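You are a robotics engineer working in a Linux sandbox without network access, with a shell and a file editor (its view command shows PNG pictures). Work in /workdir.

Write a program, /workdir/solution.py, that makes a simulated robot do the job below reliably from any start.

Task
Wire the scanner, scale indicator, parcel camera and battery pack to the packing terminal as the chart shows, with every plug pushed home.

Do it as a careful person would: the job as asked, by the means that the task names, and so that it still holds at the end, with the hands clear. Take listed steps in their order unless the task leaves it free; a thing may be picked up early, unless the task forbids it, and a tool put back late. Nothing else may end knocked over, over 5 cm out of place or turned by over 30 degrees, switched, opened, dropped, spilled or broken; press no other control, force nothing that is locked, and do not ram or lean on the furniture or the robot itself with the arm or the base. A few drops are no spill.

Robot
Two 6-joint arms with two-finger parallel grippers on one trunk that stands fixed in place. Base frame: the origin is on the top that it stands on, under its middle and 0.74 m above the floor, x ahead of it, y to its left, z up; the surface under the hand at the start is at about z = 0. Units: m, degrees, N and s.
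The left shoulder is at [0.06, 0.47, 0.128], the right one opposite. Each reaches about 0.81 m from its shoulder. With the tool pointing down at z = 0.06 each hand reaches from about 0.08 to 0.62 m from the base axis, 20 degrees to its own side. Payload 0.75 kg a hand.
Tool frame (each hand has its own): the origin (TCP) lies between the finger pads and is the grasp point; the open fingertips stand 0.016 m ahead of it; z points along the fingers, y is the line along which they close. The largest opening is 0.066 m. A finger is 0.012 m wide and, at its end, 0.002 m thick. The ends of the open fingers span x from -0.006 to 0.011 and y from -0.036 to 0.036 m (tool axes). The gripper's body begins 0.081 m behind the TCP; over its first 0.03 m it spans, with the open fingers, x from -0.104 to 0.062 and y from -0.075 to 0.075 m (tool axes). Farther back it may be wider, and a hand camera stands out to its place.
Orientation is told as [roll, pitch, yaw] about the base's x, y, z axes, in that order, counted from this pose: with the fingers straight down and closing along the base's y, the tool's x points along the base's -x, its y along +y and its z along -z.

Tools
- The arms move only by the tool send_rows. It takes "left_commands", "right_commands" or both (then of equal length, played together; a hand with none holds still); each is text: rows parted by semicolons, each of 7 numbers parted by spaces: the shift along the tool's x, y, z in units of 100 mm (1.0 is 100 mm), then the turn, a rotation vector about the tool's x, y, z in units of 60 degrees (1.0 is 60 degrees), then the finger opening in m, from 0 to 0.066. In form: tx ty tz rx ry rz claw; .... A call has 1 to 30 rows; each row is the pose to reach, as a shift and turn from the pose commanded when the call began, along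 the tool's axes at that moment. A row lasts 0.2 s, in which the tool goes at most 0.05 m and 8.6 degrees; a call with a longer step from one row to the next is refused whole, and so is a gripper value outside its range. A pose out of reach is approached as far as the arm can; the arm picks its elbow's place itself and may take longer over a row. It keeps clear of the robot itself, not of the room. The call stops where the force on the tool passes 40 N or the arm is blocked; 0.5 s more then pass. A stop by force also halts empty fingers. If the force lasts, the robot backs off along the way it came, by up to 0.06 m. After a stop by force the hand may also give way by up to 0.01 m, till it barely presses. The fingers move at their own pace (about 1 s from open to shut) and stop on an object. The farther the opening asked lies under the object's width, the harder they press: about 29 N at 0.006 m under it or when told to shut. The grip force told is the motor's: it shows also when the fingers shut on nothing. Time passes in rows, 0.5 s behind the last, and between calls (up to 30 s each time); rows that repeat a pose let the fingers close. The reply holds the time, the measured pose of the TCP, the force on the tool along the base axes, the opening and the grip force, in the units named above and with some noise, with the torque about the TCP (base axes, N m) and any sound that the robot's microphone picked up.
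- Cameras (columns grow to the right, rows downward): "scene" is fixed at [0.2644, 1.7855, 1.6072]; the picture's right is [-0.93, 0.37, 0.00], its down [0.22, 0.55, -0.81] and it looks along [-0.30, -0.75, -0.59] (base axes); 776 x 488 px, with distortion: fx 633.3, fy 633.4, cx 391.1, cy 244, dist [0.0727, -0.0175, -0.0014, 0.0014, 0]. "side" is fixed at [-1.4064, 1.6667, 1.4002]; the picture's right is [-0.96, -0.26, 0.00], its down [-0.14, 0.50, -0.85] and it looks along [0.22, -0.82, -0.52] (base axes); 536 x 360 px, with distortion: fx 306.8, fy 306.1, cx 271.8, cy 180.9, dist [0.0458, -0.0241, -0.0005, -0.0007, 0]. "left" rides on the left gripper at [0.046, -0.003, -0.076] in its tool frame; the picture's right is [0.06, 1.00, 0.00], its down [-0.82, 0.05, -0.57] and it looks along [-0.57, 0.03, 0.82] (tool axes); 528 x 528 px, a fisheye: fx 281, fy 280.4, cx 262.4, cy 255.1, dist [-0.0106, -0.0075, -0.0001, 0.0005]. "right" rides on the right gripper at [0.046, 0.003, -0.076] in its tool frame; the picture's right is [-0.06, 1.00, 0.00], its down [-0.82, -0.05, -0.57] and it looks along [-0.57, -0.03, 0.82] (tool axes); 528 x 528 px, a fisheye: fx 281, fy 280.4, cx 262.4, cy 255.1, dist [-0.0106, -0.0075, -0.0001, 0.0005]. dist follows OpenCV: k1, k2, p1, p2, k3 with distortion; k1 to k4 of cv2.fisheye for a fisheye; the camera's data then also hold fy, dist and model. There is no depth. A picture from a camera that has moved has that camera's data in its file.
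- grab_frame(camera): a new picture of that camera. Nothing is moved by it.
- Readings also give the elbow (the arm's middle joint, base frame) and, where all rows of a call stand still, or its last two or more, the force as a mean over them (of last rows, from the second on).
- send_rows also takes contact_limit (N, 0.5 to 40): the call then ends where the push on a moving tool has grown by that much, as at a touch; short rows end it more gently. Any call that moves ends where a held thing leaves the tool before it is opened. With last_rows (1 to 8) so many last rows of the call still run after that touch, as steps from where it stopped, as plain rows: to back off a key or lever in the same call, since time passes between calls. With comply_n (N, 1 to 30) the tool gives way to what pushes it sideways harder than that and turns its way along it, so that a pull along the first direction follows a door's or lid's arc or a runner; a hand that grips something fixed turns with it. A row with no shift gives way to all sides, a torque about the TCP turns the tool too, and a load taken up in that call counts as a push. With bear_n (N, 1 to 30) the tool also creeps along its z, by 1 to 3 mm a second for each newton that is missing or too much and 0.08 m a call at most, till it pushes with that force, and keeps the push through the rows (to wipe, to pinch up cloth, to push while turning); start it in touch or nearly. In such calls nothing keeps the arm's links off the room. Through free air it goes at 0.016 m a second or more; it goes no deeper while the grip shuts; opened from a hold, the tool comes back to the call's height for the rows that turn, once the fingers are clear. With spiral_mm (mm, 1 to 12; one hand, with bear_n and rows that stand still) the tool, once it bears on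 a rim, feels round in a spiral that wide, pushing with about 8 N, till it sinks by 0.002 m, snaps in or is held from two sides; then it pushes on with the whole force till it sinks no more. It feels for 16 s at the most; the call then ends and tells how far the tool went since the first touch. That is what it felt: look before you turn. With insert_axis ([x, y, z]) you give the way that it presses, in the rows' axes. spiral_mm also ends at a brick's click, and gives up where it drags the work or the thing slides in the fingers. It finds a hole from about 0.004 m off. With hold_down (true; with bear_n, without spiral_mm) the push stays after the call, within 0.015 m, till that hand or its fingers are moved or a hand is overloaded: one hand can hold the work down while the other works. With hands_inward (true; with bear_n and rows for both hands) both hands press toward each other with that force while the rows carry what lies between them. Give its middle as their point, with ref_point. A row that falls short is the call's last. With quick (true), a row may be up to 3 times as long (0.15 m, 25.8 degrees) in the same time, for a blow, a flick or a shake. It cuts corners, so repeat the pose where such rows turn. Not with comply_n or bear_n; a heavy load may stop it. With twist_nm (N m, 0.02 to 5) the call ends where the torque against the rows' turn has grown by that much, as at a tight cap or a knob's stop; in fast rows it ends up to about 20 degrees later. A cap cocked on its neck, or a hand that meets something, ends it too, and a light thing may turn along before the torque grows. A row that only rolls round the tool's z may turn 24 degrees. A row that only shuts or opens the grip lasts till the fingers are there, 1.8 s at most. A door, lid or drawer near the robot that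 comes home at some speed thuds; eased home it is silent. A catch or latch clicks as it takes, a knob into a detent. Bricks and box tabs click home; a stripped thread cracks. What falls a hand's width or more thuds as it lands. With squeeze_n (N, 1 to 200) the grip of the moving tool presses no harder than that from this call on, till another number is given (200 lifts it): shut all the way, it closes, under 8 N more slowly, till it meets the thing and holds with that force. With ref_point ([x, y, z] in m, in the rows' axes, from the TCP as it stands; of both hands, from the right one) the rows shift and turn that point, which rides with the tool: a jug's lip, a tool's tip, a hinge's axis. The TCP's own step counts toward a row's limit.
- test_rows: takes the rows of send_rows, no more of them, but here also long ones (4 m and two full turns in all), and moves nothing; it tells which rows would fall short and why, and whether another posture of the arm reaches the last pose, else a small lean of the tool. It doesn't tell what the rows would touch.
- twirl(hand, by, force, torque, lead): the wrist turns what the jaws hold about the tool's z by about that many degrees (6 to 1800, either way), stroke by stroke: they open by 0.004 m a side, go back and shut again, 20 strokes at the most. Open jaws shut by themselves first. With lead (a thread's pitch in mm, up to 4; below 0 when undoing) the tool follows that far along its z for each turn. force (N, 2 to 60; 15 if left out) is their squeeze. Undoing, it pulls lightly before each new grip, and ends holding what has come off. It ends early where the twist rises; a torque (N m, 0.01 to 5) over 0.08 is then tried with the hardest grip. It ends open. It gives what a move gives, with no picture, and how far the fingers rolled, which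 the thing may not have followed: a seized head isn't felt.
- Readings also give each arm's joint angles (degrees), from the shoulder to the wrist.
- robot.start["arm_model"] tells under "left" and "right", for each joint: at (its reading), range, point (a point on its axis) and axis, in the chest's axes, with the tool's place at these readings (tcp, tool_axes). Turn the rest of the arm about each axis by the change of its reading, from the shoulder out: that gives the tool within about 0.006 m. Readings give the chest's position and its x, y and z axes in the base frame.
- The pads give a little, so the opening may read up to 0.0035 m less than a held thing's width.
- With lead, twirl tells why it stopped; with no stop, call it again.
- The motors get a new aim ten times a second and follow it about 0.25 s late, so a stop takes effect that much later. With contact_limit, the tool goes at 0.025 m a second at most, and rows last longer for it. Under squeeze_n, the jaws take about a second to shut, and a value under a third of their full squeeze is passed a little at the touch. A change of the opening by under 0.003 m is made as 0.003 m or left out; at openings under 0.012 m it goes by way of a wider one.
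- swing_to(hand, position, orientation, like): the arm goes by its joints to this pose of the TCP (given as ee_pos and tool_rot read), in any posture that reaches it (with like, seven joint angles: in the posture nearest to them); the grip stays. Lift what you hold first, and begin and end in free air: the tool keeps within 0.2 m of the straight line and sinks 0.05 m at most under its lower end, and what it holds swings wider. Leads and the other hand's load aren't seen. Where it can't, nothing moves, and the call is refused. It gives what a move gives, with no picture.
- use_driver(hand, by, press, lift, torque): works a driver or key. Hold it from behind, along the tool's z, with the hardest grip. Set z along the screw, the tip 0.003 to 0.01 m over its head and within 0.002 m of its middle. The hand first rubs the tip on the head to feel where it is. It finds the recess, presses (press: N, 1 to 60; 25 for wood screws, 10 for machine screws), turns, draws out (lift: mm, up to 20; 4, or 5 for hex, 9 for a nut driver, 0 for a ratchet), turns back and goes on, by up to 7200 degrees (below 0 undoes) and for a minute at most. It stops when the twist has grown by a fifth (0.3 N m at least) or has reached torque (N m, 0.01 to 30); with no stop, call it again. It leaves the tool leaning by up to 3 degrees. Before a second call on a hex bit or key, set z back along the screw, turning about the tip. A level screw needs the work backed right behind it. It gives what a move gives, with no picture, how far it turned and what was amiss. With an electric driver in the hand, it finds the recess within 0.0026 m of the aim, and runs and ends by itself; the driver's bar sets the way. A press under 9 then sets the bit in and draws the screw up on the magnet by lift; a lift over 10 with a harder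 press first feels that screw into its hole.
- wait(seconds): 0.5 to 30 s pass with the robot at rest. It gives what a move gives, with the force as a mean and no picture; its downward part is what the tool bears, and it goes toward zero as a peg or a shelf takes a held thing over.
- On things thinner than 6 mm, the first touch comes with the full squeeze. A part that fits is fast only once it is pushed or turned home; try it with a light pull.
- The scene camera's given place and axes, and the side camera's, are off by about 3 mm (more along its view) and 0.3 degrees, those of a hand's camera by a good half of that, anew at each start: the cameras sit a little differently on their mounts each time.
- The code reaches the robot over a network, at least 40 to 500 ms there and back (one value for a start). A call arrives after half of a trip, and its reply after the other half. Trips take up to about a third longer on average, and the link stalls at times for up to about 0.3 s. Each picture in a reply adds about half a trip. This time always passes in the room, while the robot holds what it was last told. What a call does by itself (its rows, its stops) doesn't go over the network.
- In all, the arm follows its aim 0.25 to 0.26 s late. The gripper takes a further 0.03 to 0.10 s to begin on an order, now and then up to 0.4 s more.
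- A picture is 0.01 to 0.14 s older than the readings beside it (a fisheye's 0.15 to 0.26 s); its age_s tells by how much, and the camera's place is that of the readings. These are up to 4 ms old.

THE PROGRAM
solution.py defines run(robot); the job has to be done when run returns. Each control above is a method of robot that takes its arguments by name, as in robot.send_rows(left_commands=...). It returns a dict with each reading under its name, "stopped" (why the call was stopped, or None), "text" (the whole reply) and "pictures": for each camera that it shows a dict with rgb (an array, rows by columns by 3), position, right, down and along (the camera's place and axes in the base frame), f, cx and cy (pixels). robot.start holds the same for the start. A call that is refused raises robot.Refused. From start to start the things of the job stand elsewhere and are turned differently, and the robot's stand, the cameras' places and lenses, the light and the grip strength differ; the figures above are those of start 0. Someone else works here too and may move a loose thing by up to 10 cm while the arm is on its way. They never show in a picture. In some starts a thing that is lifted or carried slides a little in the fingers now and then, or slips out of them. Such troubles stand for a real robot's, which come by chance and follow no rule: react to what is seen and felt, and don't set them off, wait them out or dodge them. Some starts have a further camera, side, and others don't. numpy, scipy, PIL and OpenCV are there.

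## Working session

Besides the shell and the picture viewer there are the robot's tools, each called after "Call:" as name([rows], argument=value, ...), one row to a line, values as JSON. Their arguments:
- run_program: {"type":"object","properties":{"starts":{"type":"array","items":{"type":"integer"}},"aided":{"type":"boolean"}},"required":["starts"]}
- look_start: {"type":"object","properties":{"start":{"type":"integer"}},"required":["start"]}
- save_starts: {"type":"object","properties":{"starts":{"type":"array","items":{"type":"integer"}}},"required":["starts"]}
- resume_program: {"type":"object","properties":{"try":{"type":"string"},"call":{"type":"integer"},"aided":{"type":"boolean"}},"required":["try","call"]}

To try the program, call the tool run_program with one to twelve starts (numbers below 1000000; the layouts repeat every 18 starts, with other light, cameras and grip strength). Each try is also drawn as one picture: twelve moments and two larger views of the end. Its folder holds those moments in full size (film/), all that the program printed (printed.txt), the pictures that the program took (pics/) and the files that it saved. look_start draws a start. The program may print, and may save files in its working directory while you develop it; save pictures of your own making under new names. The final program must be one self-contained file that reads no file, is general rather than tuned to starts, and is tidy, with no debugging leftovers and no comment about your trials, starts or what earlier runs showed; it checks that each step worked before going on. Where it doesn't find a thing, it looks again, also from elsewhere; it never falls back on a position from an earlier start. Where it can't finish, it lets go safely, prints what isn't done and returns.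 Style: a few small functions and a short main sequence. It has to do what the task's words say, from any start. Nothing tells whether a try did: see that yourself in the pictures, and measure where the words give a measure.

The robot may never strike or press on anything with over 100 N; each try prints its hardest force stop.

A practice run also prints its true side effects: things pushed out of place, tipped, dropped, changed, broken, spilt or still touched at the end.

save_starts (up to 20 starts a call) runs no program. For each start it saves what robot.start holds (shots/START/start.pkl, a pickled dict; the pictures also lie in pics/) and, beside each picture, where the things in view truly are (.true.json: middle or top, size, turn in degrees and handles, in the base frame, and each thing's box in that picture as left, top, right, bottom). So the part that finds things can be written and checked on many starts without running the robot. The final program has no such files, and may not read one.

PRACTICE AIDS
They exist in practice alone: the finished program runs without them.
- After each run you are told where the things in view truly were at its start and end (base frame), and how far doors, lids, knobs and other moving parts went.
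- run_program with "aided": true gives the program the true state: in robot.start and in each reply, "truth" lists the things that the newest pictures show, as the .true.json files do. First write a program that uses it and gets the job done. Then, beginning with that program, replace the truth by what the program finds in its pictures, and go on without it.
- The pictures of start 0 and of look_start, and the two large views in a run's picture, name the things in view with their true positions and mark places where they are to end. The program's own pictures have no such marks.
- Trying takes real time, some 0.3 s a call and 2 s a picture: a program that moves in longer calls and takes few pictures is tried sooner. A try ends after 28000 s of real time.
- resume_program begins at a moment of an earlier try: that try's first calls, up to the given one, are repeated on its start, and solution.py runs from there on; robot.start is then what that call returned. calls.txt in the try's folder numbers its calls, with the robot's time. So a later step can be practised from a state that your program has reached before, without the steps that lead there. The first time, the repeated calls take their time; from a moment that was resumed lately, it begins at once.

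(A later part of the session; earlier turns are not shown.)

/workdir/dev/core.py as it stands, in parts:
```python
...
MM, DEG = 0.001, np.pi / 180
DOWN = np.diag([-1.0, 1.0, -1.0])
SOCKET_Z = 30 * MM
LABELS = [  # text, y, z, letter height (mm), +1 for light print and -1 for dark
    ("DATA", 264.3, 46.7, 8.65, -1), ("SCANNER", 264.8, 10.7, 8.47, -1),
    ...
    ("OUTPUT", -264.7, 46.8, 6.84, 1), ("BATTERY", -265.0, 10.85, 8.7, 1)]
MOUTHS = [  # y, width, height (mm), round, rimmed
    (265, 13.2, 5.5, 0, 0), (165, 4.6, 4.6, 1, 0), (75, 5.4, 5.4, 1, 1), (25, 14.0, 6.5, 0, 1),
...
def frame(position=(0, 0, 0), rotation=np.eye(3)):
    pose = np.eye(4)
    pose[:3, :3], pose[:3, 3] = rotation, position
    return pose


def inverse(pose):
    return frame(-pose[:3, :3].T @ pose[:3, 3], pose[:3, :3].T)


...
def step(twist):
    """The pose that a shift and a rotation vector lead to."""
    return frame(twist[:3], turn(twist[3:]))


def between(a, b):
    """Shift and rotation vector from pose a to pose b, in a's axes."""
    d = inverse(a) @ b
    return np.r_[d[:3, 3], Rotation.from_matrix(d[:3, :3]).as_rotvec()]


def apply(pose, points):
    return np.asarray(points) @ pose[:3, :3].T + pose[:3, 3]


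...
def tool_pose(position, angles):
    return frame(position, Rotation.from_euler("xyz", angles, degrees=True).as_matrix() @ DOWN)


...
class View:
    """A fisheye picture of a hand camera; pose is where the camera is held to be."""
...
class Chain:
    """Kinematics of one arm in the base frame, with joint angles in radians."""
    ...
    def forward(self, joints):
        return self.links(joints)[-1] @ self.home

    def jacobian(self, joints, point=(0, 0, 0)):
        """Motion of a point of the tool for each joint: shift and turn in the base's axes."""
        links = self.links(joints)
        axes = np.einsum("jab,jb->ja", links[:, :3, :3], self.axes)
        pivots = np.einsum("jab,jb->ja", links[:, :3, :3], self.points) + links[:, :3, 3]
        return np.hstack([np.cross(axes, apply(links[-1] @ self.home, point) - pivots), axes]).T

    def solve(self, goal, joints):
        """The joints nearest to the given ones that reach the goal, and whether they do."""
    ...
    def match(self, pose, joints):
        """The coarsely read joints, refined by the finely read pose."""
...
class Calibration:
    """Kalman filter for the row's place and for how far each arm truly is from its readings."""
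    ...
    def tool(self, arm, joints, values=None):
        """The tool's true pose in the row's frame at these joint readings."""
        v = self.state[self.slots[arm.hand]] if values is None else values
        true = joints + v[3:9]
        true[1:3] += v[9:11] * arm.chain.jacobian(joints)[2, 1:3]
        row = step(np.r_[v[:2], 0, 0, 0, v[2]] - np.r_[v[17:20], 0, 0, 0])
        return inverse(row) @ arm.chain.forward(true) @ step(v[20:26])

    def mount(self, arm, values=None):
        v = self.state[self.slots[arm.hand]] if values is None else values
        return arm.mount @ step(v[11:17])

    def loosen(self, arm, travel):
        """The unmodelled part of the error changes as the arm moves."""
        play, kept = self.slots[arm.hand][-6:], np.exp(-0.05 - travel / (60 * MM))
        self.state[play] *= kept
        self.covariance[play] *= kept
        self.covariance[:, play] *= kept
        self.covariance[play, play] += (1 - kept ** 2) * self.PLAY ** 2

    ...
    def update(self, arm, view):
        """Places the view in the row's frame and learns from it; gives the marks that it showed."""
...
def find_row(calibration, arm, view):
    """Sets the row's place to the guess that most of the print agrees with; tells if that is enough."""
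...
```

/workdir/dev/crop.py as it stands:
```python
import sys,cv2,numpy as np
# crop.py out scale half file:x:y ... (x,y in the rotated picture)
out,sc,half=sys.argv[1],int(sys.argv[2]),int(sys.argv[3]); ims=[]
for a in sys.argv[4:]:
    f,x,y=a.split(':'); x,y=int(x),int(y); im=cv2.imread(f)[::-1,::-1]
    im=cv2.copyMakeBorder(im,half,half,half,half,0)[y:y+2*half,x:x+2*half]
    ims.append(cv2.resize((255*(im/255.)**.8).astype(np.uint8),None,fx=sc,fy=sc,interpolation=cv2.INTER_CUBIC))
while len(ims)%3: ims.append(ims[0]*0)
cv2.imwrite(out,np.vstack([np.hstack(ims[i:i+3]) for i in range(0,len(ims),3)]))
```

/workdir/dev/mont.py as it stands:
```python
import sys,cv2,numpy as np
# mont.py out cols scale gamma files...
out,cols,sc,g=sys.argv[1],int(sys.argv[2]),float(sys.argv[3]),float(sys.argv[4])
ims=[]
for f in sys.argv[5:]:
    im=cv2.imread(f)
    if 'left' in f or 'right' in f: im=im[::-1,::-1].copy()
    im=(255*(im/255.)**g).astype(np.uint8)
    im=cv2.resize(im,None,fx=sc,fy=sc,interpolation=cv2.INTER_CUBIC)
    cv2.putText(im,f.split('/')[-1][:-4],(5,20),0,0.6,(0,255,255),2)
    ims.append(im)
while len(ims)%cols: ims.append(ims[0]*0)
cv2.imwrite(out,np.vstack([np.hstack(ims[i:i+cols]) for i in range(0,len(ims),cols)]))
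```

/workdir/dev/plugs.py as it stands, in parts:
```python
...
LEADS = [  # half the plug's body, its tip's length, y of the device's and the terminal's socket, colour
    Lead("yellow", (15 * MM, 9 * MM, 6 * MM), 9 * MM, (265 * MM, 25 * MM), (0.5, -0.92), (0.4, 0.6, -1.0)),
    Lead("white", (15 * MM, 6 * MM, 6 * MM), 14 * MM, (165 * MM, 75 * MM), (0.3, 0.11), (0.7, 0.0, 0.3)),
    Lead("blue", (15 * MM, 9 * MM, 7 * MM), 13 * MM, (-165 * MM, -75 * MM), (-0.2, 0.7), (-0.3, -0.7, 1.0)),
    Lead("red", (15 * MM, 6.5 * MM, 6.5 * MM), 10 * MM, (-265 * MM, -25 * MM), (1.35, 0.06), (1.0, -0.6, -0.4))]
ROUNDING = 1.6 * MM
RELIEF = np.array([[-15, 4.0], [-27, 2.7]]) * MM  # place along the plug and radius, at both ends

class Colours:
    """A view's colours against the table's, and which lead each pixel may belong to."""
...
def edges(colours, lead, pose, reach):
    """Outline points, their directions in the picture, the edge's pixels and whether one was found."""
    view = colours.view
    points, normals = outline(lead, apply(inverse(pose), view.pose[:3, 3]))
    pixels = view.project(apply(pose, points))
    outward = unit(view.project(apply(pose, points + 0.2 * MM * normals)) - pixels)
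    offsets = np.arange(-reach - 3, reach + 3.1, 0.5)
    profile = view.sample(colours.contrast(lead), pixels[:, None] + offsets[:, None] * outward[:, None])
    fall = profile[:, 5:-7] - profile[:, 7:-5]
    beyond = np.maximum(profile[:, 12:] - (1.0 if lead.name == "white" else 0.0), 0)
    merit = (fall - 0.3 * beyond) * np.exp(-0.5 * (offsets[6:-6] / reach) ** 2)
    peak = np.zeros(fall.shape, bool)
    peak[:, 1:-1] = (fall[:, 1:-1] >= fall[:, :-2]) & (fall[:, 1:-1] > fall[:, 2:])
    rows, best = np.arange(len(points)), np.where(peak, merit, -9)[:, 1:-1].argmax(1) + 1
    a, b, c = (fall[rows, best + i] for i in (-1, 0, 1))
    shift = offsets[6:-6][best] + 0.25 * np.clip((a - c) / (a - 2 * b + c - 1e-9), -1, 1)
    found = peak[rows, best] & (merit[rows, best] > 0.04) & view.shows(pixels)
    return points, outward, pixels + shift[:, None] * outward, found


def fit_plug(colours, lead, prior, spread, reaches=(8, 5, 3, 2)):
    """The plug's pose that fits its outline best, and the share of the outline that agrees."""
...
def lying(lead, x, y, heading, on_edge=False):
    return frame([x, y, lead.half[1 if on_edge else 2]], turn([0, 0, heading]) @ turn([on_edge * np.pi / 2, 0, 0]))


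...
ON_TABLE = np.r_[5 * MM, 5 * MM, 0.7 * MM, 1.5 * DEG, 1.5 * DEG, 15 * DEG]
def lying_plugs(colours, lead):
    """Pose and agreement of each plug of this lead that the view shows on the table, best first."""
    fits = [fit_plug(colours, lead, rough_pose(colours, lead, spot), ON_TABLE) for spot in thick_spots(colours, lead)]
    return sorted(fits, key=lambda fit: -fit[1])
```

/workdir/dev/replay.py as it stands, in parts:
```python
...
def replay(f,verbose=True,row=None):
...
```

```bash
cd /workdir; python - <<'E'
import re
s=open('dev/core.py').read()
s=s.replace('SOCKET_Z = 30 * MM','SOCKET_Z = 32 * MM')
a=s.index('LABELS = ['); b=s.index('MOUTHS = [')
blk=s[a:b]
blk2=re.sub(r'\("([A-Z ]+)", (-?[\d.]+), ([\d.]+),',lambda m:f'("{m[1]}", {m[2]}, {round(float(m[3])+2,2)},',blk)
s=s[:a]+blk2+s[b:]
open('dev/core.py','w').write(s); print(blk2)
s=open('dev/plugs.py').read()
s=s.replace('ROUNDING = 1.6 * MM','ROUNDING = 2 * MM').replace('[[-15, 4.0], [-27, 2.7]]','[[-15, 4.0], [-25, 2.8]]')
s=s.replace('shift = offsets[6:-6][best] + 0.25','shift = 0.2 + offsets[6:-6][best] + 0.25')
open('dev/plugs.py','w').write(s)
E
cat > dev/arm.py <<'E'
from plugs import *
# ---------------------------------------------------------------- moving an arm

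OPEN = 66 * MM


def path_between(start, goal, stride=30 * MM, swing=6 * DEG):
    twist = between(start, goal)
    count = int(np.ceil(max(np.linalg.norm(twist[:3]) / stride, np.linalg.norm(twist[3:]) / swing, 1)))
    return [start @ step(twist * i / count) for i in range(1, count + 1)]


class Arm:
    """One soft arm, steered by its tool's true pose in the row's frame."""

    def __init__(self, robot, hand, calibration):
        start = robot.start
        self.robot, self.hand, self.calibration = robot, hand, calibration
        self.chain = Chain(start["arm_model"][hand], start["chest position"])
        self.seen = tool_pose(start[hand + "_ee_pos"], start[hand + "_tool_rot"])
        self.mount = inverse(self.seen) @ View(start["pictures"][hand]).pose
        self.slack, self.opening = np.zeros(6), OPEN
        self.read(start)

    def read(self, reply):
        before, self.seen = self.seen, tool_pose(reply[self.hand + "_ee_pos"], reply[self.hand + "_tool_rot"])
        self.joints = self.chain.match(self.seen, np.array(reply[self.hand + "_joint angles"])[self.chain.used] * DEG)
        self.width, self.force = reply[self.hand + "_width"], np.array(reply[self.hand + "_ft_force"])
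        moved = between(before, self.seen)
        self.calibration.loosen(self, np.linalg.norm(moved[:3]) + 0.1 * np.linalg.norm(moved[3:]))

    def pose(self):
        return self.calibration.tool(self, self.joints)

    def look(self):
        view = View(self.robot.grab_frame(camera=self.hand)["pictures"][self.hand])
        view.marks = self.calibration.update(self, view)
        return view

    def camera(self):
        return self.calibration.mount(self)

    def joints_for(self, goal, joints):
        """The readings at which the tool truly is at the goal, or None where it is out of reach."""
        for _ in range(3):
            aim = self.chain.forward(joints) @ inverse(self.calibration.tool(self, joints)) @ goal
            joints, reached = self.chain.solve(aim, joints)
        low, high = self.chain.limits
        return joints if reached and np.all((low + 2 * DEG < joints) & (joints < high - 2 * DEG)) else None

    def give(self, joints):
        """How far each joint sags under its command, and how far its friction lets it lag."""
        levers = self.chain.jacobian(joints)[2] * [0, 1, 1, 0, 0, 0]
        wrist = self.chain.jacobian(joints, (0, 0, -0.12))[2] * [0, 0, 0, 1, 1, 0]
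        sag = levers * [0, 2.4, 1.7, 0, 0, 0] + 8 * wrist
        return sag * DEG, (np.array([0.2, 0.25, 0.28, 0.2, 0.15, 0.22]) + abs(levers) * [0, 0.65, 0, 0, 0, 0]) * DEG

    def send(self, aims, **options):
        """Sends rows for the commanded poses aims[1:], where aims[0] is the one now."""
        twists = [between(aims[0], aim) for aim in aims[1:]]
        rows = [np.r_[twist[:3] / 0.1, twist[3:] / (60 * DEG), self.opening] for twist in twists]
        text = ";".join(" ".join(f"{value:.6f}" for value in row) for row in rows)
        reply = self.robot.send_rows(**{self.hand + "_commands": text}, **options)
        self.read(reply)
        return reply

    def follow(self, stations, **options):
        """Leads the joints through these readings, allowing for sag and friction."""
        joints = self.joints
        aims = [self.chain.forward(joints + self.give(joints)[0] + self.slack)]
        for station in stations:
            sag, friction = self.give(station)
            self.slack = np.where(abs(station - joints) > 0.02 * DEG, np.sign(station - joints) * friction, self.slack)
            aims.append(self.chain.forward(station + sag + self.slack))
            joints = station
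        return self.send(aims, **options)

    def move(self, *goals, stride=30 * MM, **options):
        stations, pose = [self.joints], self.pose()
        for goal in goals:
            for pose in path_between(pose, goal, stride):
                stations.append(self.joints_for(pose, stations[-1]))
                if stations[-1] is None:
                    raise Trouble(f"the {self.hand} hand can't reach there")
        for first in range(1, len(stations), 28):
            reply = self.follow(stations[first:first + 28], **options)
            if reply["stopped"]:
                break
        return reply

    def grip(self, opening, **options):
        self.opening = opening
        return self.send([self.seen] * 2, **options)

    def settle(self, goal, point=(0, 0, 0), near=0.5 * MM, tries=8):
        """Nudges the joints till the given point of the tool is near its place at the goal."""
        for _ in range(tries):
            miss = between(self.pose() @ frame(point), goal @ frame(point))
            if np.linalg.norm(miss[:3]) < near and np.linalg.norm(miss[3:]) < 1.2 * DEG:
                return True
            change = self.joints_for(goal, self.joints) - self.joints
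            self.follow([self.joints + change])
        return False


class Trouble(Exception):
    pass
E
cat > dev/rec.py <<'E'
import pickle,time,numpy as np
np.set_printoptions(precision=2,suppress=True,linewidth=220,sign=' ')
class Logged:
    """Records every call for offline replay."""
    def __init__(s,robot):
        s._r=robot; s.start=robot.start; s.Refused=robot.Refused; s.log=[('start',{},robot.start)]; s.tag=''; s.truth=None
    def __getattr__(s,name):
        def call(**k):
            r=getattr(s._r,name)(**k); s.log.append((name,dict(k,tag=s.tag),r))
            if r.get('truth'): s.truth=r['truth']
            return r
        return call
    def save(s): pickle.dump(s.log,open('log.pkl','wb'))
def brief(r):
    return ' | '.join(l for l in r['text'].split('\n') if not l.startswith(('left_','right_','chest','clock','left joints','right joints')))
E
cat > solution.py <<'E'
import sys; sys.path.insert(0,'/workdir/dev')
from arm import *
from rec import *
def show(p): return f"{p[:3,3]/MM} {Rotation.from_matrix(p[:3,:3]).as_euler('xyz',degrees=True)}"
def run(robot):
    R=Logged(robot)
    try: go(R)
    finally: R.save()
def settle(a,goal,point=(0,0,0)):
    for i in range(7):
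        miss=between(a.pose()@frame(point),goal@frame(point)); ch=a.joints_for(goal,a.joints)-a.joints
        print('  settle',a.pose()[:3,:3]@miss[:3]/MM,miss[3:]/DEG,ch/DEG,a.force)
        if np.linalg.norm(miss[:3])<.5*MM: break
        a.follow([a.joints+ch])
def go(R):
    cal=Calibration(); L=Arm(R,'left',cal); Rt=Arm(R,'right',cal)
    R.swing_to(hand='right',position=[0.3,-0.33,0.25],orientation=[0,0,0])
    L.read(R.swing_to(hand='left',position=[0.30,0.15,0.12],orientation=[0,-30,0]))
    v=View(R.grab_frame(camera='left')['pictures']['left']); print(find_row(cal,L,v),cal.state[:3])
    a=L
    for lead,near,sock in((LEADS[1],139*MM,0),(LEADS[0],224*MM,1)):
        L.opening=OPEN
        a.move(tool_pose([-.10,near,.09],[0,-25,0])); v=a.look()
        pose,q=min([f for f in lying_plugs(Colours(v),lead) if f[1]>.7],key=lambda f:abs(f[0][1,3]-near)); print(show(pose),q)
        grasp=tool_pose([-3*MM,0,19.5*MM-lead.half[2]],[0,-30,0])
        def flat(p): return lying(lead,p[0,3],p[1,3],np.arctan2(p[1,0],p[0,0]))
        a.opening=2*lead.half[1]+16*MM
        g=flat(pose)@grasp; a.move(frame([0,0,.03])@g); v=a.look()
        pose,q=fit_plug(Colours(v),lead,pose,ON_TABLE); print(show(pose),q,v.marks)
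        g=flat(pose)@grasp; a.move(frame([0,0,.004])@g,stride=.01); v=a.look()
        pose,q=fit_plug(Colours(v),lead,pose,ON_TABLE); print(show(pose),q,v.marks)
        g=flat(pose)@grasp; settle(a,g); v=a.look()
        pose,q=fit_plug(Colours(v),lead,pose,ON_TABLE); print(show(pose),q,v.marks)
        hold=inverse(a.pose())@pose
        r=a.grip(0); print(brief(r),a.width,r['left_finger_force'])
        def held(hold):
            v=a.look(); p,q=fit_plug(Colours(v),lead,v.pose@inverse(a.camera())@hold,np.r_[[3*MM]*3,[6*DEG]*3])
            hold=a.camera()@inverse(v.pose)@p; print('held',show(inverse(grasp@hold)),round(q,2),'plug',show(p),v.marks); return hold
        hold=held(hold)
        a.move(frame([-.01,0,.04])@g,stride=.015); hold=held(hold)
        at=lambda d: frame([-lead.half[0]-lead.tip-d,lead.sockets[sock],SOCKET_Z])@inverse(hold)
        a.move(at(.03),stride=.02); hold=held(hold)
        a.move(at(.006),stride=.01); hold=held(hold)
        tip=apply(hold,[lead.half[0]+lead.tip,0,0])
        settle(a,at(.003),tip); hold=held(hold)
        axis=[float(x) for x in hold[:3,0]]
        r=a.send([a.seen]*4,bear_n=25,spiral_mm=4,insert_axis=axis); print(brief(r),a.force,r['stopped']); hold=held(hold)
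        r=R.wait(seconds=1); a.read(r); print(brief(r),a.force)
        r=a.grip(2*lead.half[1]+16*MM); print(brief(r),a.force); hold=held(hold)
        a.move(frame([-.02,0,.03])@a.pose(),stride=.01); a.look()
        a.move(frame([-.04,0,.04])@a.pose()); a.look()
E
python -c "import sys; sys.path.insert(0,'dev'); import arm"
```

```text
LABELS = [  # text, y, z, letter height (mm), +1 for light print and -1 for dark
    ("DATA", 264.3, 48.7, 8.65, -1), ("SCANNER", 264.8, 12.7, 8.47, -1),
    ("DATA", 164.6, 48.7, 8.65, -1), ("SCALE", 164.9, 12.75, 8.47, -1),
    ("SCALE", 75.0, 48.8, 8.25, 1), ("SCANNER", 25.0, 48.8, 5.61, 1),
    ("POWER", -25.1, 48.85, 7.43, 1), ("CAMERA", -74.8, 48.9, 6.42, 1),
    ("PACKING TERMINAL", -0.2, 12.75, 8.48, 1),
    ("DATA", -165.0, 48.75, 8.65, -1), ("CAMERA", -164.8, 12.8, 8.47, -1),
    ("OUTPUT", -264.7, 48.8, 6.84, 1), ("BATTERY", -265.0, 12.85, 8.7, 1)]
```

Call:
run_program(starts=[0], aided=true)

```text
start 0: the program ran to its end; ended at 62 s after 57 calls; force stops 0; side effects: none; picture: runs/005_start0/film.png
truly, at the start (base frame, m): yellow lead middle [0.276, 0.386, 0.003]; yellow plug middle [0.395, 0.37, 0.006], turned -119.0 degrees; yellow plug middle [0.353, 0.295, 0.006], turned -119.0 degrees; white lead middle [0.219, 0.161, 0.003]; white plug middle [0.33, 0.21, 0.006], turned -87.0 degrees; white plug middle [0.335, 0.124, 0.006], turned -87.0 degrees; blue lead middle [0.193, 0.053, 0.003]; blue plug middle [0.314, 0.041, 0.007], turned -116.0 degrees; blue plug middle [0.276, -0.036, 0.007], turned -116.0 degrees; red lead middle [0.211, -0.229, 0.003]; red plug middle [0.277, -0.129, 0.007], turned -55.0 degrees; red plug middle [0.327, -0.2, 0.007], turned -55.0 degrees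; wiring chart middle [0.633, 0.001, 0.165], turned -88.0 degrees; short divider strip middle [0.33, -0.35, 0.033], turned -90.0 degrees; short divider strip middle [0.374, -0.35, 0.033], turned -90.0 degrees; long divider strip middle [0.286, -0.35, 0.033], turned -90.0 degrees
truly, at the end (base frame, m): yellow lead middle [0.305, 0.204, 0.01]; yellow plug middle [0.389, 0.349, 0.006], turned -46.0 degrees; yellow plug middle [0.403, 0.095, 0.031], turned -91.0 degrees; white lead middle [0.268, 0.209, 0.008]; white plug middle [0.41, 0.235, 0.032], turned -90.0 degrees; white plug middle [0.338, 0.122, 0.006], turned -105.0 degrees; blue lead middle [0.193, 0.053, 0.003]; blue plug middle [0.314, 0.041, 0.007], turned -116.0 degrees; blue plug middle [0.276, -0.036, 0.007], turned -116.0 degrees; red lead middle [0.211, -0.229, 0.003]; red plug middle [0.277, -0.129, 0.007], turned -55.0 degrees; red plug middle [0.327, -0.2, 0.007], turned -55.0 degrees; long divider strip middle [0.286, -0.35, 0.033], turned -90.0 degrees; short divider strip middle [0.33, -0.35, 0.033], turned -90.0 degrees; long divider strip middle [0.242, -0.35, 0.033], turned -90.0 degrees; short divider strip middle [0.374, -0.35, 0.033], turned -90.0 degrees
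5]
  settle [-0.03  0.33  0.04] [ 0.05  0.31  0.06] [-0.18 -0.04 -0.11  0.6   0.09 -0.74] [-6.4  6.1  0.3]
held [ 0.68  2.91 -0.88] [ 4.43  3.21  0.71] 0.9 plug [-32.45 164.62  31.85] [-0.24 -0.57  0.32] 10
the left tool went since the first touch: [0.0146, 0.0, 0.0006] | heard: snap | stopped in row 3 (left hand): it sank and bears again, or is held from two sides; the commanded pose is now the measured one [ 1.7 -0.7 -1.2] stopped in row 3 (left hand): it sank and bears again, or is held from two sides; the commanded pose is now the measured one
held [ 0.01  2.63 -1.63] [ 0.28  4.65 -0.47] 0.9 plug [-15.28 164.66  33.04] [ 4.66  1.75  0.29] 8
 [ 0.7  0.  -0.4]
 [ 3.5 -3.   0.9]
held [ 1.43  2.09 -1.66] [-0.02  3.56 -0.39] 0.98 plug [-15.81 164.58  33.44] [ 4.81  2.6   0.18] 8
[-69.43 224.11   6.44] [ -0.54  -0.3  -29.03] 1.0
[-69.84 224.11   6.73] [ -0.07   0.6  -28.91] 1.0 7
[-69.77 224.24   6.43] [  0.21   0.28 -28.95] 1.0 7
  settle [ 1.42  0.66 -3.36] [-0.62 -0.04  0.08] [ 0.21  0.83  0.02 -6.55 -0.64  6.62] [ 0.9  0.5  4.4]
  settle [-0.04  0.   -0.07] [-0.11  0.03  0.02] [ 0.1   0.02 -0.02 -1.    0.08  1.05] [ 0.6  0.5  3.2]
[-69.47 224.29   6.71] [ -0.23   0.15 -28.93] 1.0 7
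 0.0169 28.8
held [-0.12  1.83 -1.16] [-0.12 -0.37  0.24] 0.9 plug [-70.46 222.87   7.  ] [  0.32   0.27 -29.15] 0
held [-0.27  1.38 -0.98] [-0.31 -0.63  0.12] 0.98 plug [-81.38 222.63  45.79] [ -0.03   1.03 -28.92] 4
held [-0.6   1.28 -0.53] [-0.08  3.64  0.05] 0.94 plug [-54.29  27.32  31.57] [ 0.56 -4.14 -0.12] 4
held [-0.63  1.3  -0.11] [ 0.14  6.77 -0.02] 0.94 plug [-28.72  25.37  31.97] [-0.49 -3.18  0.28] 7
  settle [ 1.76 -0.49 -1.3 ] [-0.33  3.18  0.44] [-1.25  0.89 -2.56  4.69  2.21 -5.18] [-5.7  8.3  0.3]
  settle [ 0.36  0.28  0.15] [ 0.09  0.3   0.12] [-0.2  -0.03 -0.1   0.48  0.06 -0.65] [-5.9  8.9  0.1]
held [-0.56  1.36 -0.04] [ 0.21  6.69 -0.03] 0.96 plug [-27.55  24.47  31.78] [-0.11 -0.2   0.21] 7
the left tool went since the first touch: [0.0054, 0.0014, -0.0011] | stopped in row 3 (left hand): it sank and bears again, or is held from two sides; the commanded pose is now the measured one [ 3.3 -3.  -0.5] stopped in row 3 (left hand): it sank and bears again, or is held from two sides; the commanded pose is now the measured one
held [-0.24  1.39 -0.25] [ 0.4  13.83 -0.75] 1.0 plug [-19.19  25.05  30.81] [ 0.98 -3.7  -1.02] 7
 [ 0.5 -1.  -0.2]
 [-0.4  1.   0.4]
held [-0.68  1.32 -0.35] [ 0.57 14.06 -0.7 ] 1.0 plug [-19.22  25.23  30.85] [ 0.76 -3.8  -1.14] 7
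```

```bash
cd /workdir; cat runs/005_start0/printed.txt | head -30; ls runs/005_start0/pics/*_left.png | tr '\n' ' '; python dev/mont.py view/p1.png 4 0.75 0.8 $(ls runs/005_start0/pics/*_left.png | sed -n '6,13p;18,25p')
```

```text
True [ 0.41  0.06 -0.02]
[-94.54 139.86   7.06] [-2.22 -0.57  2.58] 1.0
[-94.51 139.73   6.84] [-2.28 -0.1   2.81] 0.9615384615384616 4
[-95.02 139.52   6.74] [-1.97 -0.97  2.57] 0.96 4
  settle [-1.38  1.26 -3.63] [-0.01  0.37 -0.01] [-0.08  0.28  0.4  -0.06 -0.56  0.3 ] [ 0.1 -1.2  4.4]
  settle [ 0.11  0.03  0.08] [ 0.17 -0.06  0.  ] [-0.04 -0.08  0.12 -0.2  -0.2   0.14] [-1.1 -1.5  2.6]
[-95.35 139.14   6.99] [-2.69 -1.33  2.81] 0.96 4
 0.0108 29.0
held [ 1.51  2.78 -1.58] [ 4.53  2.45  0.56] 0.92 plug [-96.05 136.65   7.59] [-4.37 -2.57  2.13] 0
held [ 1.91  2.78 -2.06] [ 2.96  0.22  0.71] 0.86 plug [-108.85  138.58   45.62] [-2.44  0.77  2.19] 6
held [ 0.96  2.8  -1.14] [ 3.79  1.96  0.82] 0.9 plug [-58.9  165.48  33.84] [-1.   -2.35  0.27] 8
held [ 0.14  2.76 -0.54] [ 4.17  2.95  0.97] 0.9 plug [-33.68 165.44  30.4 ] [-0.34 -0.71 -0.54] 10
  settle [ 1.69 -0.17  1.24] [-0.53  0.74 -0.28] [-0.24  0.36 -1.2   1.52  1.28 -1.43] [-6.   5.4  0.5]
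  settle [-0.03  0.33  0.04] [ 0.05  0.31  0.06] [-0.18 -0.04 -0.11  0.6   0.09 -0.74] [-6.4  6.1  0.3]
held [ 0.68  2.91 -0.88] [ 4.43  3.21  0.71] 0.9 plug [-32.45 164.62  31.85] [-0.24 -0.57  0.32] 10
the left tool went since the first touch: [0.0146, 0.0, 0.0006] | heard: snap | stopped in row 3 (left hand): it sank and bears again, or is held from two sides; the commanded pose is now the measured one [ 1.7 -0.7 -1.2] stopped in row 3 (left hand): it sank and bears again, or is held from two sides; the commanded pose is now the measured one
held [ 0.01  2.63 -1.63] [ 0.28  4.65 -0.47] 0.9 plug [-15.28 164.66  33.04] [ 4.66  1.75  0.29] 8
 [ 0.7  0.  -0.4]
 [ 3.5 -3.   0.9]
held [ 1.43  2.09 -1.66] [-0.02  3.56 -0.39] 0.98 plug [-15.81 164.58  33.44] [ 4.81  2.6   0.18] 8
[-69.43 224.11   6.44] [ -0.54  -0.3  -29.03] 1.0
[-69.84 224.11   6.73] [ -0.07   0.6  -28.91] 1.0 7
[-69.77 224.24   6.43] [  0.21   0.28 -28.95] 1.0 7
  settle [ 1.42  0.66 -3.36] [-0.62 -0.04  0.08] [ 0.21  0.83  0.02 -6.55 -0.64  6.62] [ 0.9  0.5  4.4]
  settle [-0.04  0.   -0.07] [-0.11  0.03  0.02] [ 0.1   0.02 -0.02 -1.    0.08  1.05] [ 0.6  0.5  3.2]
[-69.47 224.29   6.71] [ -0.23   0.15 -28.93] 1.0 7
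 0.0169 28.8
held [-0.12  1.83 -1.16] [-0.12 -0.37  0.24] 0.9 plug [-70.46 222.87   7.  ] [  0.32   0.27 -29.15] 0
held [-0.27  1.38 -0.98] [-0.31 -0.63  0.12] 0.98 plug [-81.38 222.63  45.79] [ -0.03   1.03 -28.92] 4
held [-0.6   1.28 -0.53] [-0.08  3.64  0.05] 0.94 plug [-54.29  27.32  31.57] [ 0.56 -4.14 -0.12] 4
runs/005_start0/pics/000_left.png runs/005_start0/pics/003_left.png runs/005_start0/pics/006_left.png runs/005_start0/pics/008_left.png runs/005_start0/pics/010_left.png runs/005_start0/pics/012_left.png runs/005_start0/pics/015_left.png runs/005_start0/pics/017_left.png runs/005_start0/pics/019_left.png runs/005_start0/pics/021_left.png runs/005_start0/pics/024_left.png runs/005_start0/pics/027_left.png runs/005_start0/pics/030_left.png runs/005_start0/pics/032_left.png runs/005_start0/pics/035_left.png runs/005_start0/pics/037_left.png runs/005_start0/pics/039_left.png runs/005_start0/pics/041_left.png runs/005_start0/pics/044_left.png runs/005_start0/pics/046_left.png runs/005_start0/pics/048_left.png runs/005_start0/pics/051_left.png runs/005_start0/pics/053_left.png runs/005_start0/pics/055_left.png runs/005_start0/pics/058_left.png runs/005_start0/pics/061_left.png runs/005_start0/pics/063_left.png runs/005_start0/pics/066_left.png 
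```

View /workdir/view/p1.png

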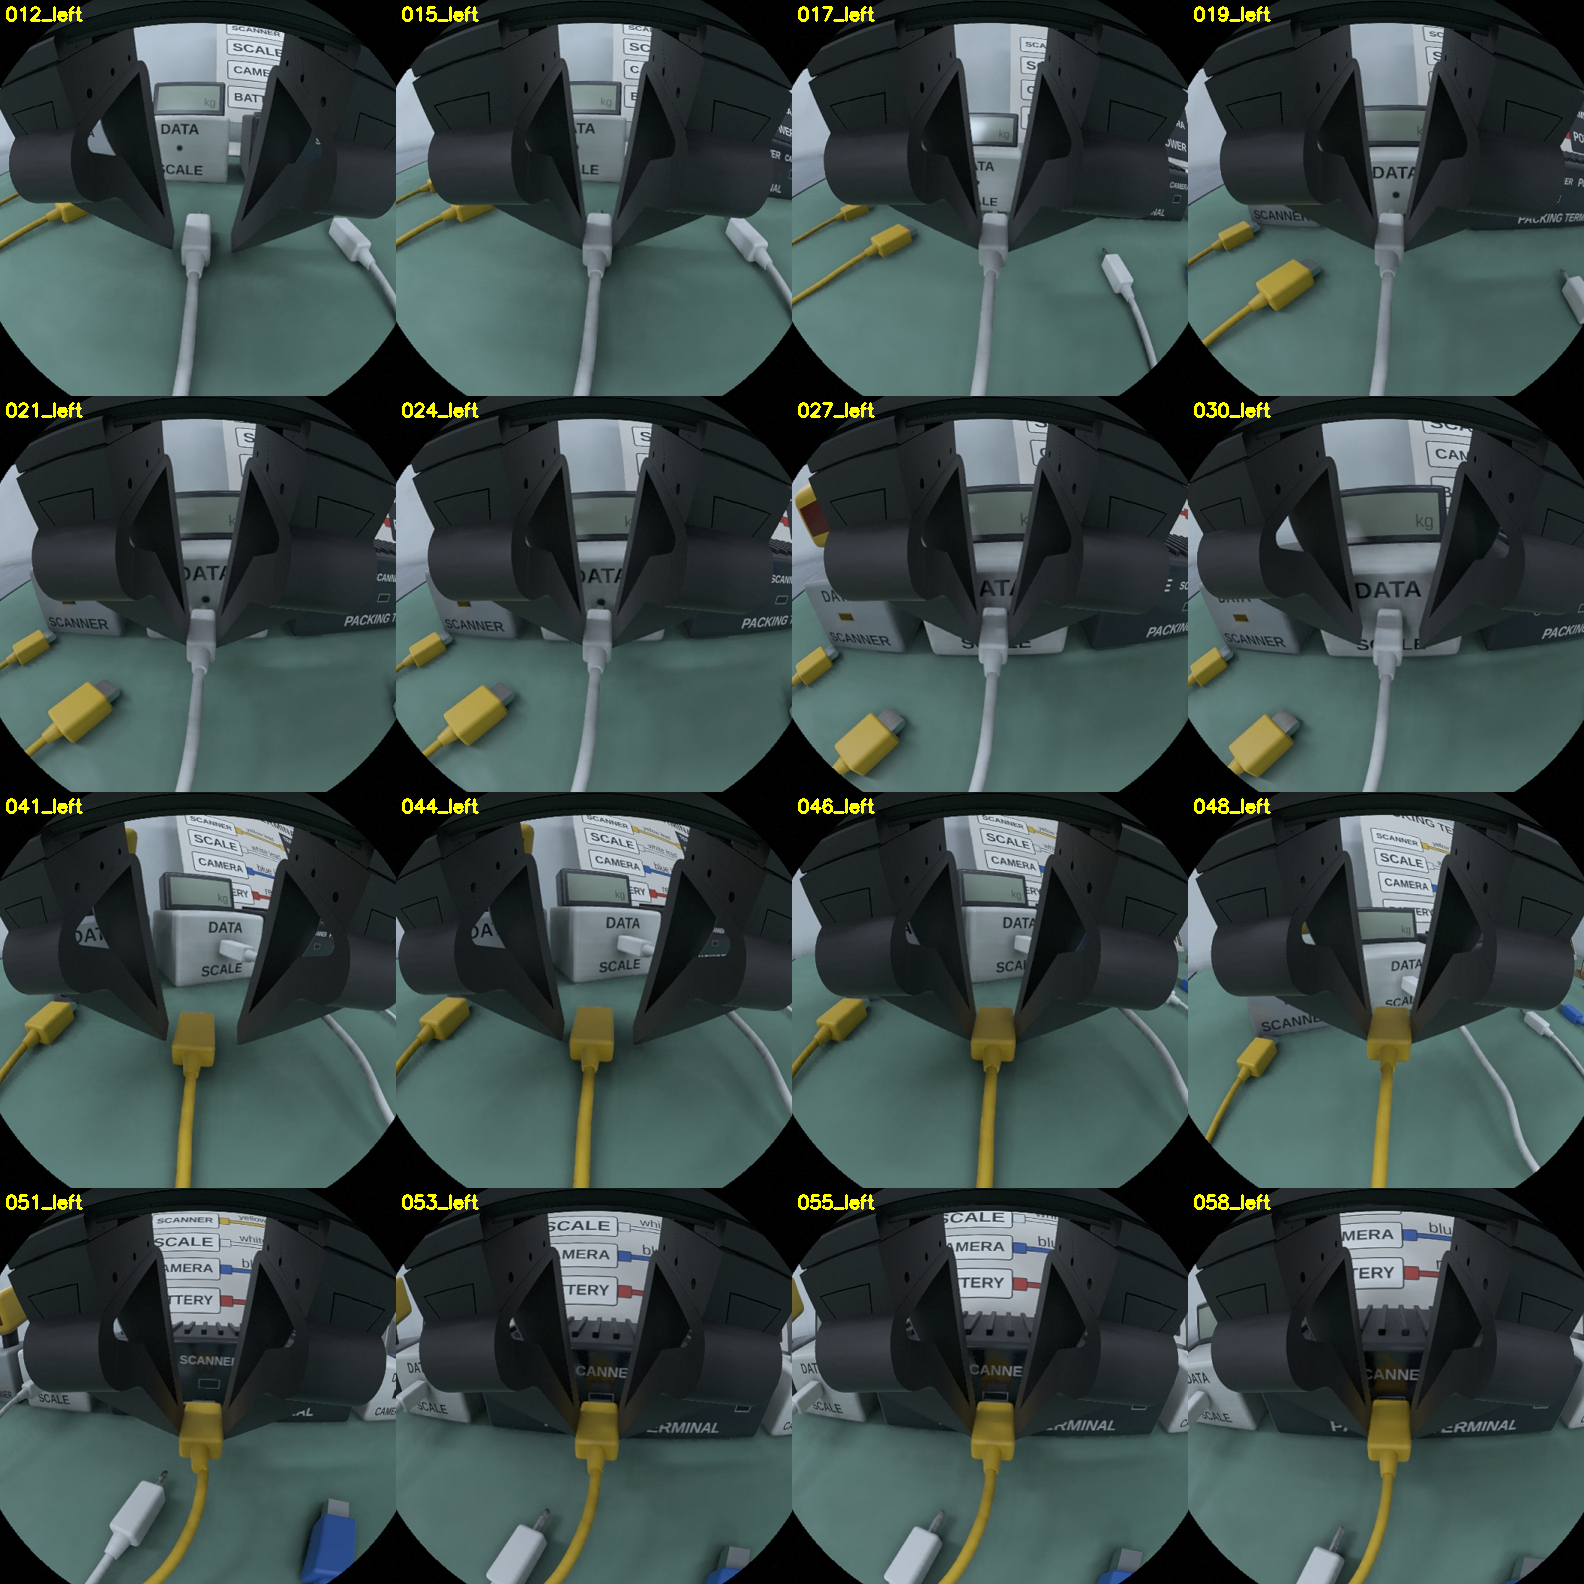

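```bash
cd /workdir; cat > dev/b1.py <<'E'
import sys; sys.path.insert(0,'/workdir/dev')
from replay import *
L=pickle.load(open(sys.argv[1],'rb'))
for i,(n,k,r) in enumerate(L):
    if 'clock' in r: last=r
    if n=='grab_frame':
        h=k['camera']
        for t in r.get('truth',[]):
            if 'plug' in t['name'] and np.linalg.norm(np.subtract(t['centre'],last[h+'_ee_pos']))<.035:
                print(i,last['clock'],t['name'],t['centre'],t['yaw'],t['tilt'],t['foot_top_z'],last[h+'_ee_pos'],last[h+'_tool_rot'],last[h+'_joint angles'],last[h+'_width'])
E
python dev/b1.py runs/005_start0/log.pkl; P=runs/005_start0/pics; python dev/crop.py view/p2.png 4 65 $P/015_left.png:265:315 $P/024_left.png:265:315 $P/027_left.png:265:315 $P/046_left.png:265:315 $P/055_left.png:265:315 $P/058_left.png:265:315; cat runs/005_start0/calls.txt | sed -n 18,30p
```

```text
9 8.9 white plug [0.33, 0.21, 0.006] -87.0 90 [0.0, 0.012] [0.3167, 0.1954, 0.023] [-2.5, -30.6, 2.6] [60.2, 9.3, 0.0, 127.7, -48.0, 35.5, 100.2] 0.0281
11 10.0 white plug [0.33, 0.21, 0.006] -87.0 90 [0.0, 0.012] [0.3152, 0.1966, 0.0193] [-2.3, -30.1, 2.6] [60.2, 9.7, 0.0, 128.0, -47.9, 35.1, 100.4] 0.0281
13 11.5 white plug [0.331, 0.207, 0.006] -87.0 90 [0.0, 0.012] [0.3158, 0.1967, 0.0191] [-2.3, -30.2, 2.5] [60.1, 9.8, 0.0, 128.1, -48.2, 35.0, 100.5] 0.0108
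15 13.0 white plug [0.318, 0.21, 0.044] -87.0 89 [0.038, 0.051] [0.3048, 0.199, 0.0578] [-1.9, -29.8, 2.7] [61.6, 3.2, 0.0, 126.9, -40.5, 41.7, 92.7] 0.0108
17 14.5 white plug [0.368, 0.236, 0.033] -89.0 91 [0.026, 0.039] [0.3547, 0.2251, 0.0467] [0.8, -31.3, -0.6] [52.2, 6.0, 0.0, 126.5, -44.7, 36.2, 86.1] 0.0108
19 16.0 white plug [0.392, 0.236, 0.03] -90.0 88 [0.023, 0.037] [0.3809, 0.2252, 0.0444] [2.1, -29.0, -1.7] [48.0, 9.3, 0.0, 121.3, -39.0, 36.6, 76.1] 0.0108
21 17.1 white plug [0.394, 0.235, 0.031] -89.0 87 [0.024, 0.039] [0.3829, 0.2244, 0.0458] [2.5, -28.6, -1.3] [48.0, 9.7, 0.0, 120.2, -38.1, 37.8, 75.4] 0.0108
23 24.2 white plug [0.41, 0.235, 0.032] -90.0 89 [0.025, 0.039] [0.4016, 0.225, 0.047] [3.5, -25.3, -2.5] [44.7, 12.1, 0.0, 115.1, -30.9, 40.1, 64.6] 0.0108
26 27.1 white plug [0.41, 0.235, 0.032] -90.0 89 [0.025, 0.039] [0.4023, 0.2243, 0.0472] [3.3, -25.5, -2.6] [44.7, 12.1, 0.0, 115.1, -31.1, 39.8, 64.8] 0.0281
36 34.9 yellow plug [0.353, 0.295, 0.006] -119.0 90 [0.0, 0.012] [0.3459, 0.2877, 0.0268] [-1.0, -32.3, -29.0] [33.3, -2.6, 0.0, 144.1, -11.9, 6.5, 15.4] 0.0338
38 36.0 yellow plug [0.353, 0.295, 0.006] -119.0 90 [0.0, 0.012] [0.3469, 0.2877, 0.0234] [-0.6, -32.3, -29.1] [33.4, -1.8, 0.0, 144.2, -17.0, 5.7, 20.6] 0.0338
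40 37.5 yellow plug [0.352, 0.293, 0.006] -119.0 90 [0.0, 0.012] [0.3468, 0.2878, 0.0233] [-0.4, -32.4, -29.2] [33.6, -1.8, 0.0, 144.2, -20.3, 5.7, 23.8] 0.0169
42 39.0 yellow plug [0.341, 0.294, 0.046] -119.0 90 [0.04, 0.052] [0.3362, 0.2888, 0.0628] [-0.6, -32.0, -28.8] [34.8, -10.7, 0.0, 143.0, -9.6, 16.0, 14.3] 0.0169
44 42.0 yellow plug [0.368, 0.096, 0.03] -90.0 97 [0.022, 0.039] [0.358, 0.0868, 0.046] [-2.0, -31.4, -0.1] [62.7, 23.0, 0.0, 100.2, -38.2, 46.0, 86.5] 0.0169
46 43.8 yellow plug [0.393, 0.095, 0.032] -90.0 92 [0.025, 0.039] [0.3857, 0.086, 0.0475] [-2.8, -27.7, 0.8] [58.2, 25.3, 0.0, 94.6, -30.7, 46.8, 76.9] 0.0169
48 44.9 yellow plug [0.394, 0.094, 0.031] -90.0 89 [0.025, 0.038] [0.3884, 0.0856, 0.0474] [-2.1, -25.0, 0.4] [57.1, 26.2, 0.0, 92.2, -26.5, 49.0, 72.4] 0.0169
50 55.6 yellow plug [0.403, 0.095, 0.031] -91.0 93 [0.023, 0.038] [0.3989, 0.0862, 0.0461] [-0.4, -21.6, -2.0] [55.0, 28.1, 0.0, 88.1, -21.5, 52.1, 64.5] 0.0169
53 58.5 yellow plug [0.403, 0.095, 0.031] -91.0 93 [0.023, 0.038] [0.3986, 0.0863, 0.0459] [-0.4, -21.5, -2.1] [55.0, 28.1, 0.0, 88.1, -21.4, 52.1, 64.3] 0.0338
18 16.0 s send_rows
19 16.1 s grab_frame
20 17.1 s send_rows
21 17.2 s grab_frame
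22 24.2 s send_rows
23 24.3 s grab_frame
24 26.1 s wait
25 27.1 s send_rows
26 27.2 s grab_frame
27 28.8 s send_rows
28 28.9 s grab_frame
29 30.0 s send_rows
30 30.1 s grab_frame
```

View /workdir/view/p2.png

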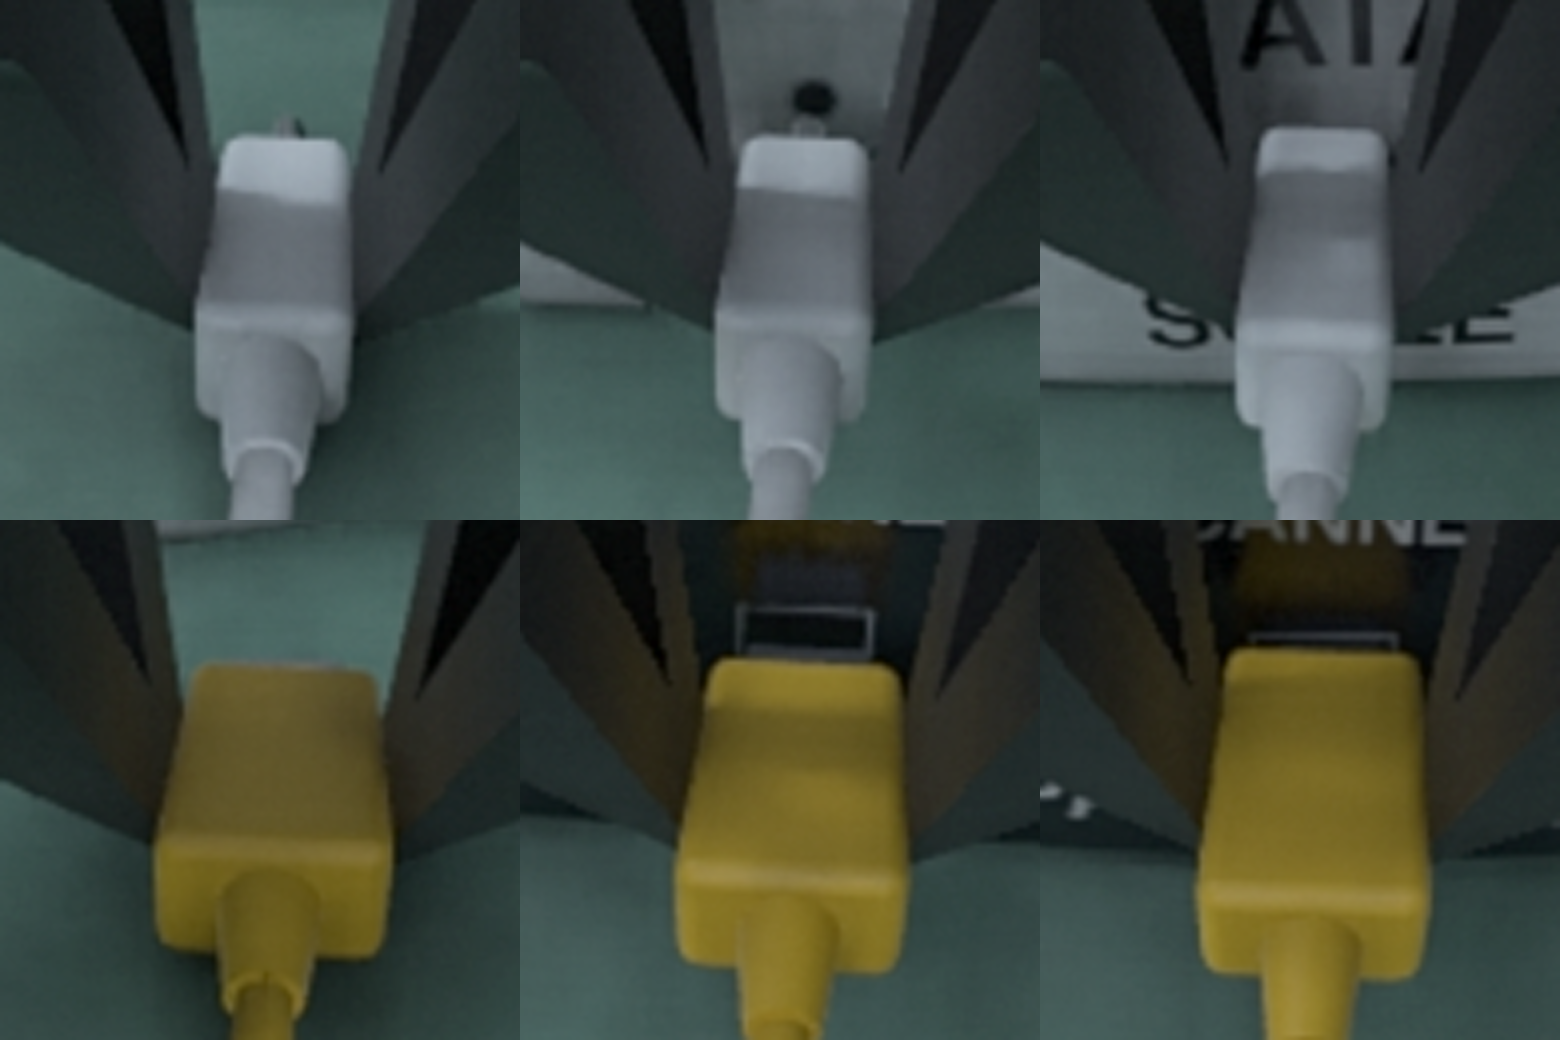

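```bash
cd /workdir; cat > solution.py <<'E'
import sys; sys.path.insert(0,'/workdir/dev')
from arm import *
from rec import *
def show(p): return f"{p[:3,3]/MM} {Rotation.from_matrix(p[:3,:3]).as_euler('xyz',degrees=True)}"
def run(robot):
    R=Logged(robot)
    try: go(R)
    finally: R.save()
def go(R):
    cal=Calibration(); L=Arm(R,'left',cal); Rt=Arm(R,'right',cal)
    R.swing_to(hand='right',position=[0.3,-0.33,0.25],orientation=[0,0,0])
    L.read(R.swing_to(hand='left',position=[0.30,0.15,0.12],orientation=[0,-30,0]))
    v=View(R.grab_frame(camera='left')['pictures']['left']); print(find_row(cal,L,v),cal.state[:3])
    a=L; data=[]
    for p,d in (([-.016,.165,.05],[1,0,0]),([-.016,.0,.05],[1,0,0]),([-.016,.265,.05],[1,0,0]),([-.05,.0,.021],[0,0,-1]),([-.2,.3,.021],[0,0,-1])):
        d=np.array(d,float); g=tool_pose(p,[0,-30,0]); a.opening=.012
        a.move(frame([-.04,0,.05])@g); a.look(); a.move(frame(-d*.02)@g); a.look(); a.move(g); a.look()
        aim=a.chain.forward(a.joints+a.give(a.joints)[0]+a.slack); seq=[]
        for s in [1]*10+[-1]*11:
            if s>0 and np.linalg.norm(a.force)>30: continue
            new=frame(d*s*.0025)@aim; r=a.send([aim,new,new]); aim=new
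            qc=a.chain.solve(aim,a.joints)[0]; seq.append((qc,a.joints,a.force,r['left_ft_torque'],a.give(a.joints)))
            print(show(a.pose()),a.force,r['left_ft_torque'],(qc-a.joints-a.give(a.joints)[0])/DEG,r['stopped'])
            if len(seq)==10: a.look()
        data.append(seq); a.slack*=0; a.move(frame(-d*.02+[0,0,.03])@g); a.look(); print(cal.state[:3])
    pickle.dump(data,open('data.pkl','wb'))
E
```

```text
(no output)
```

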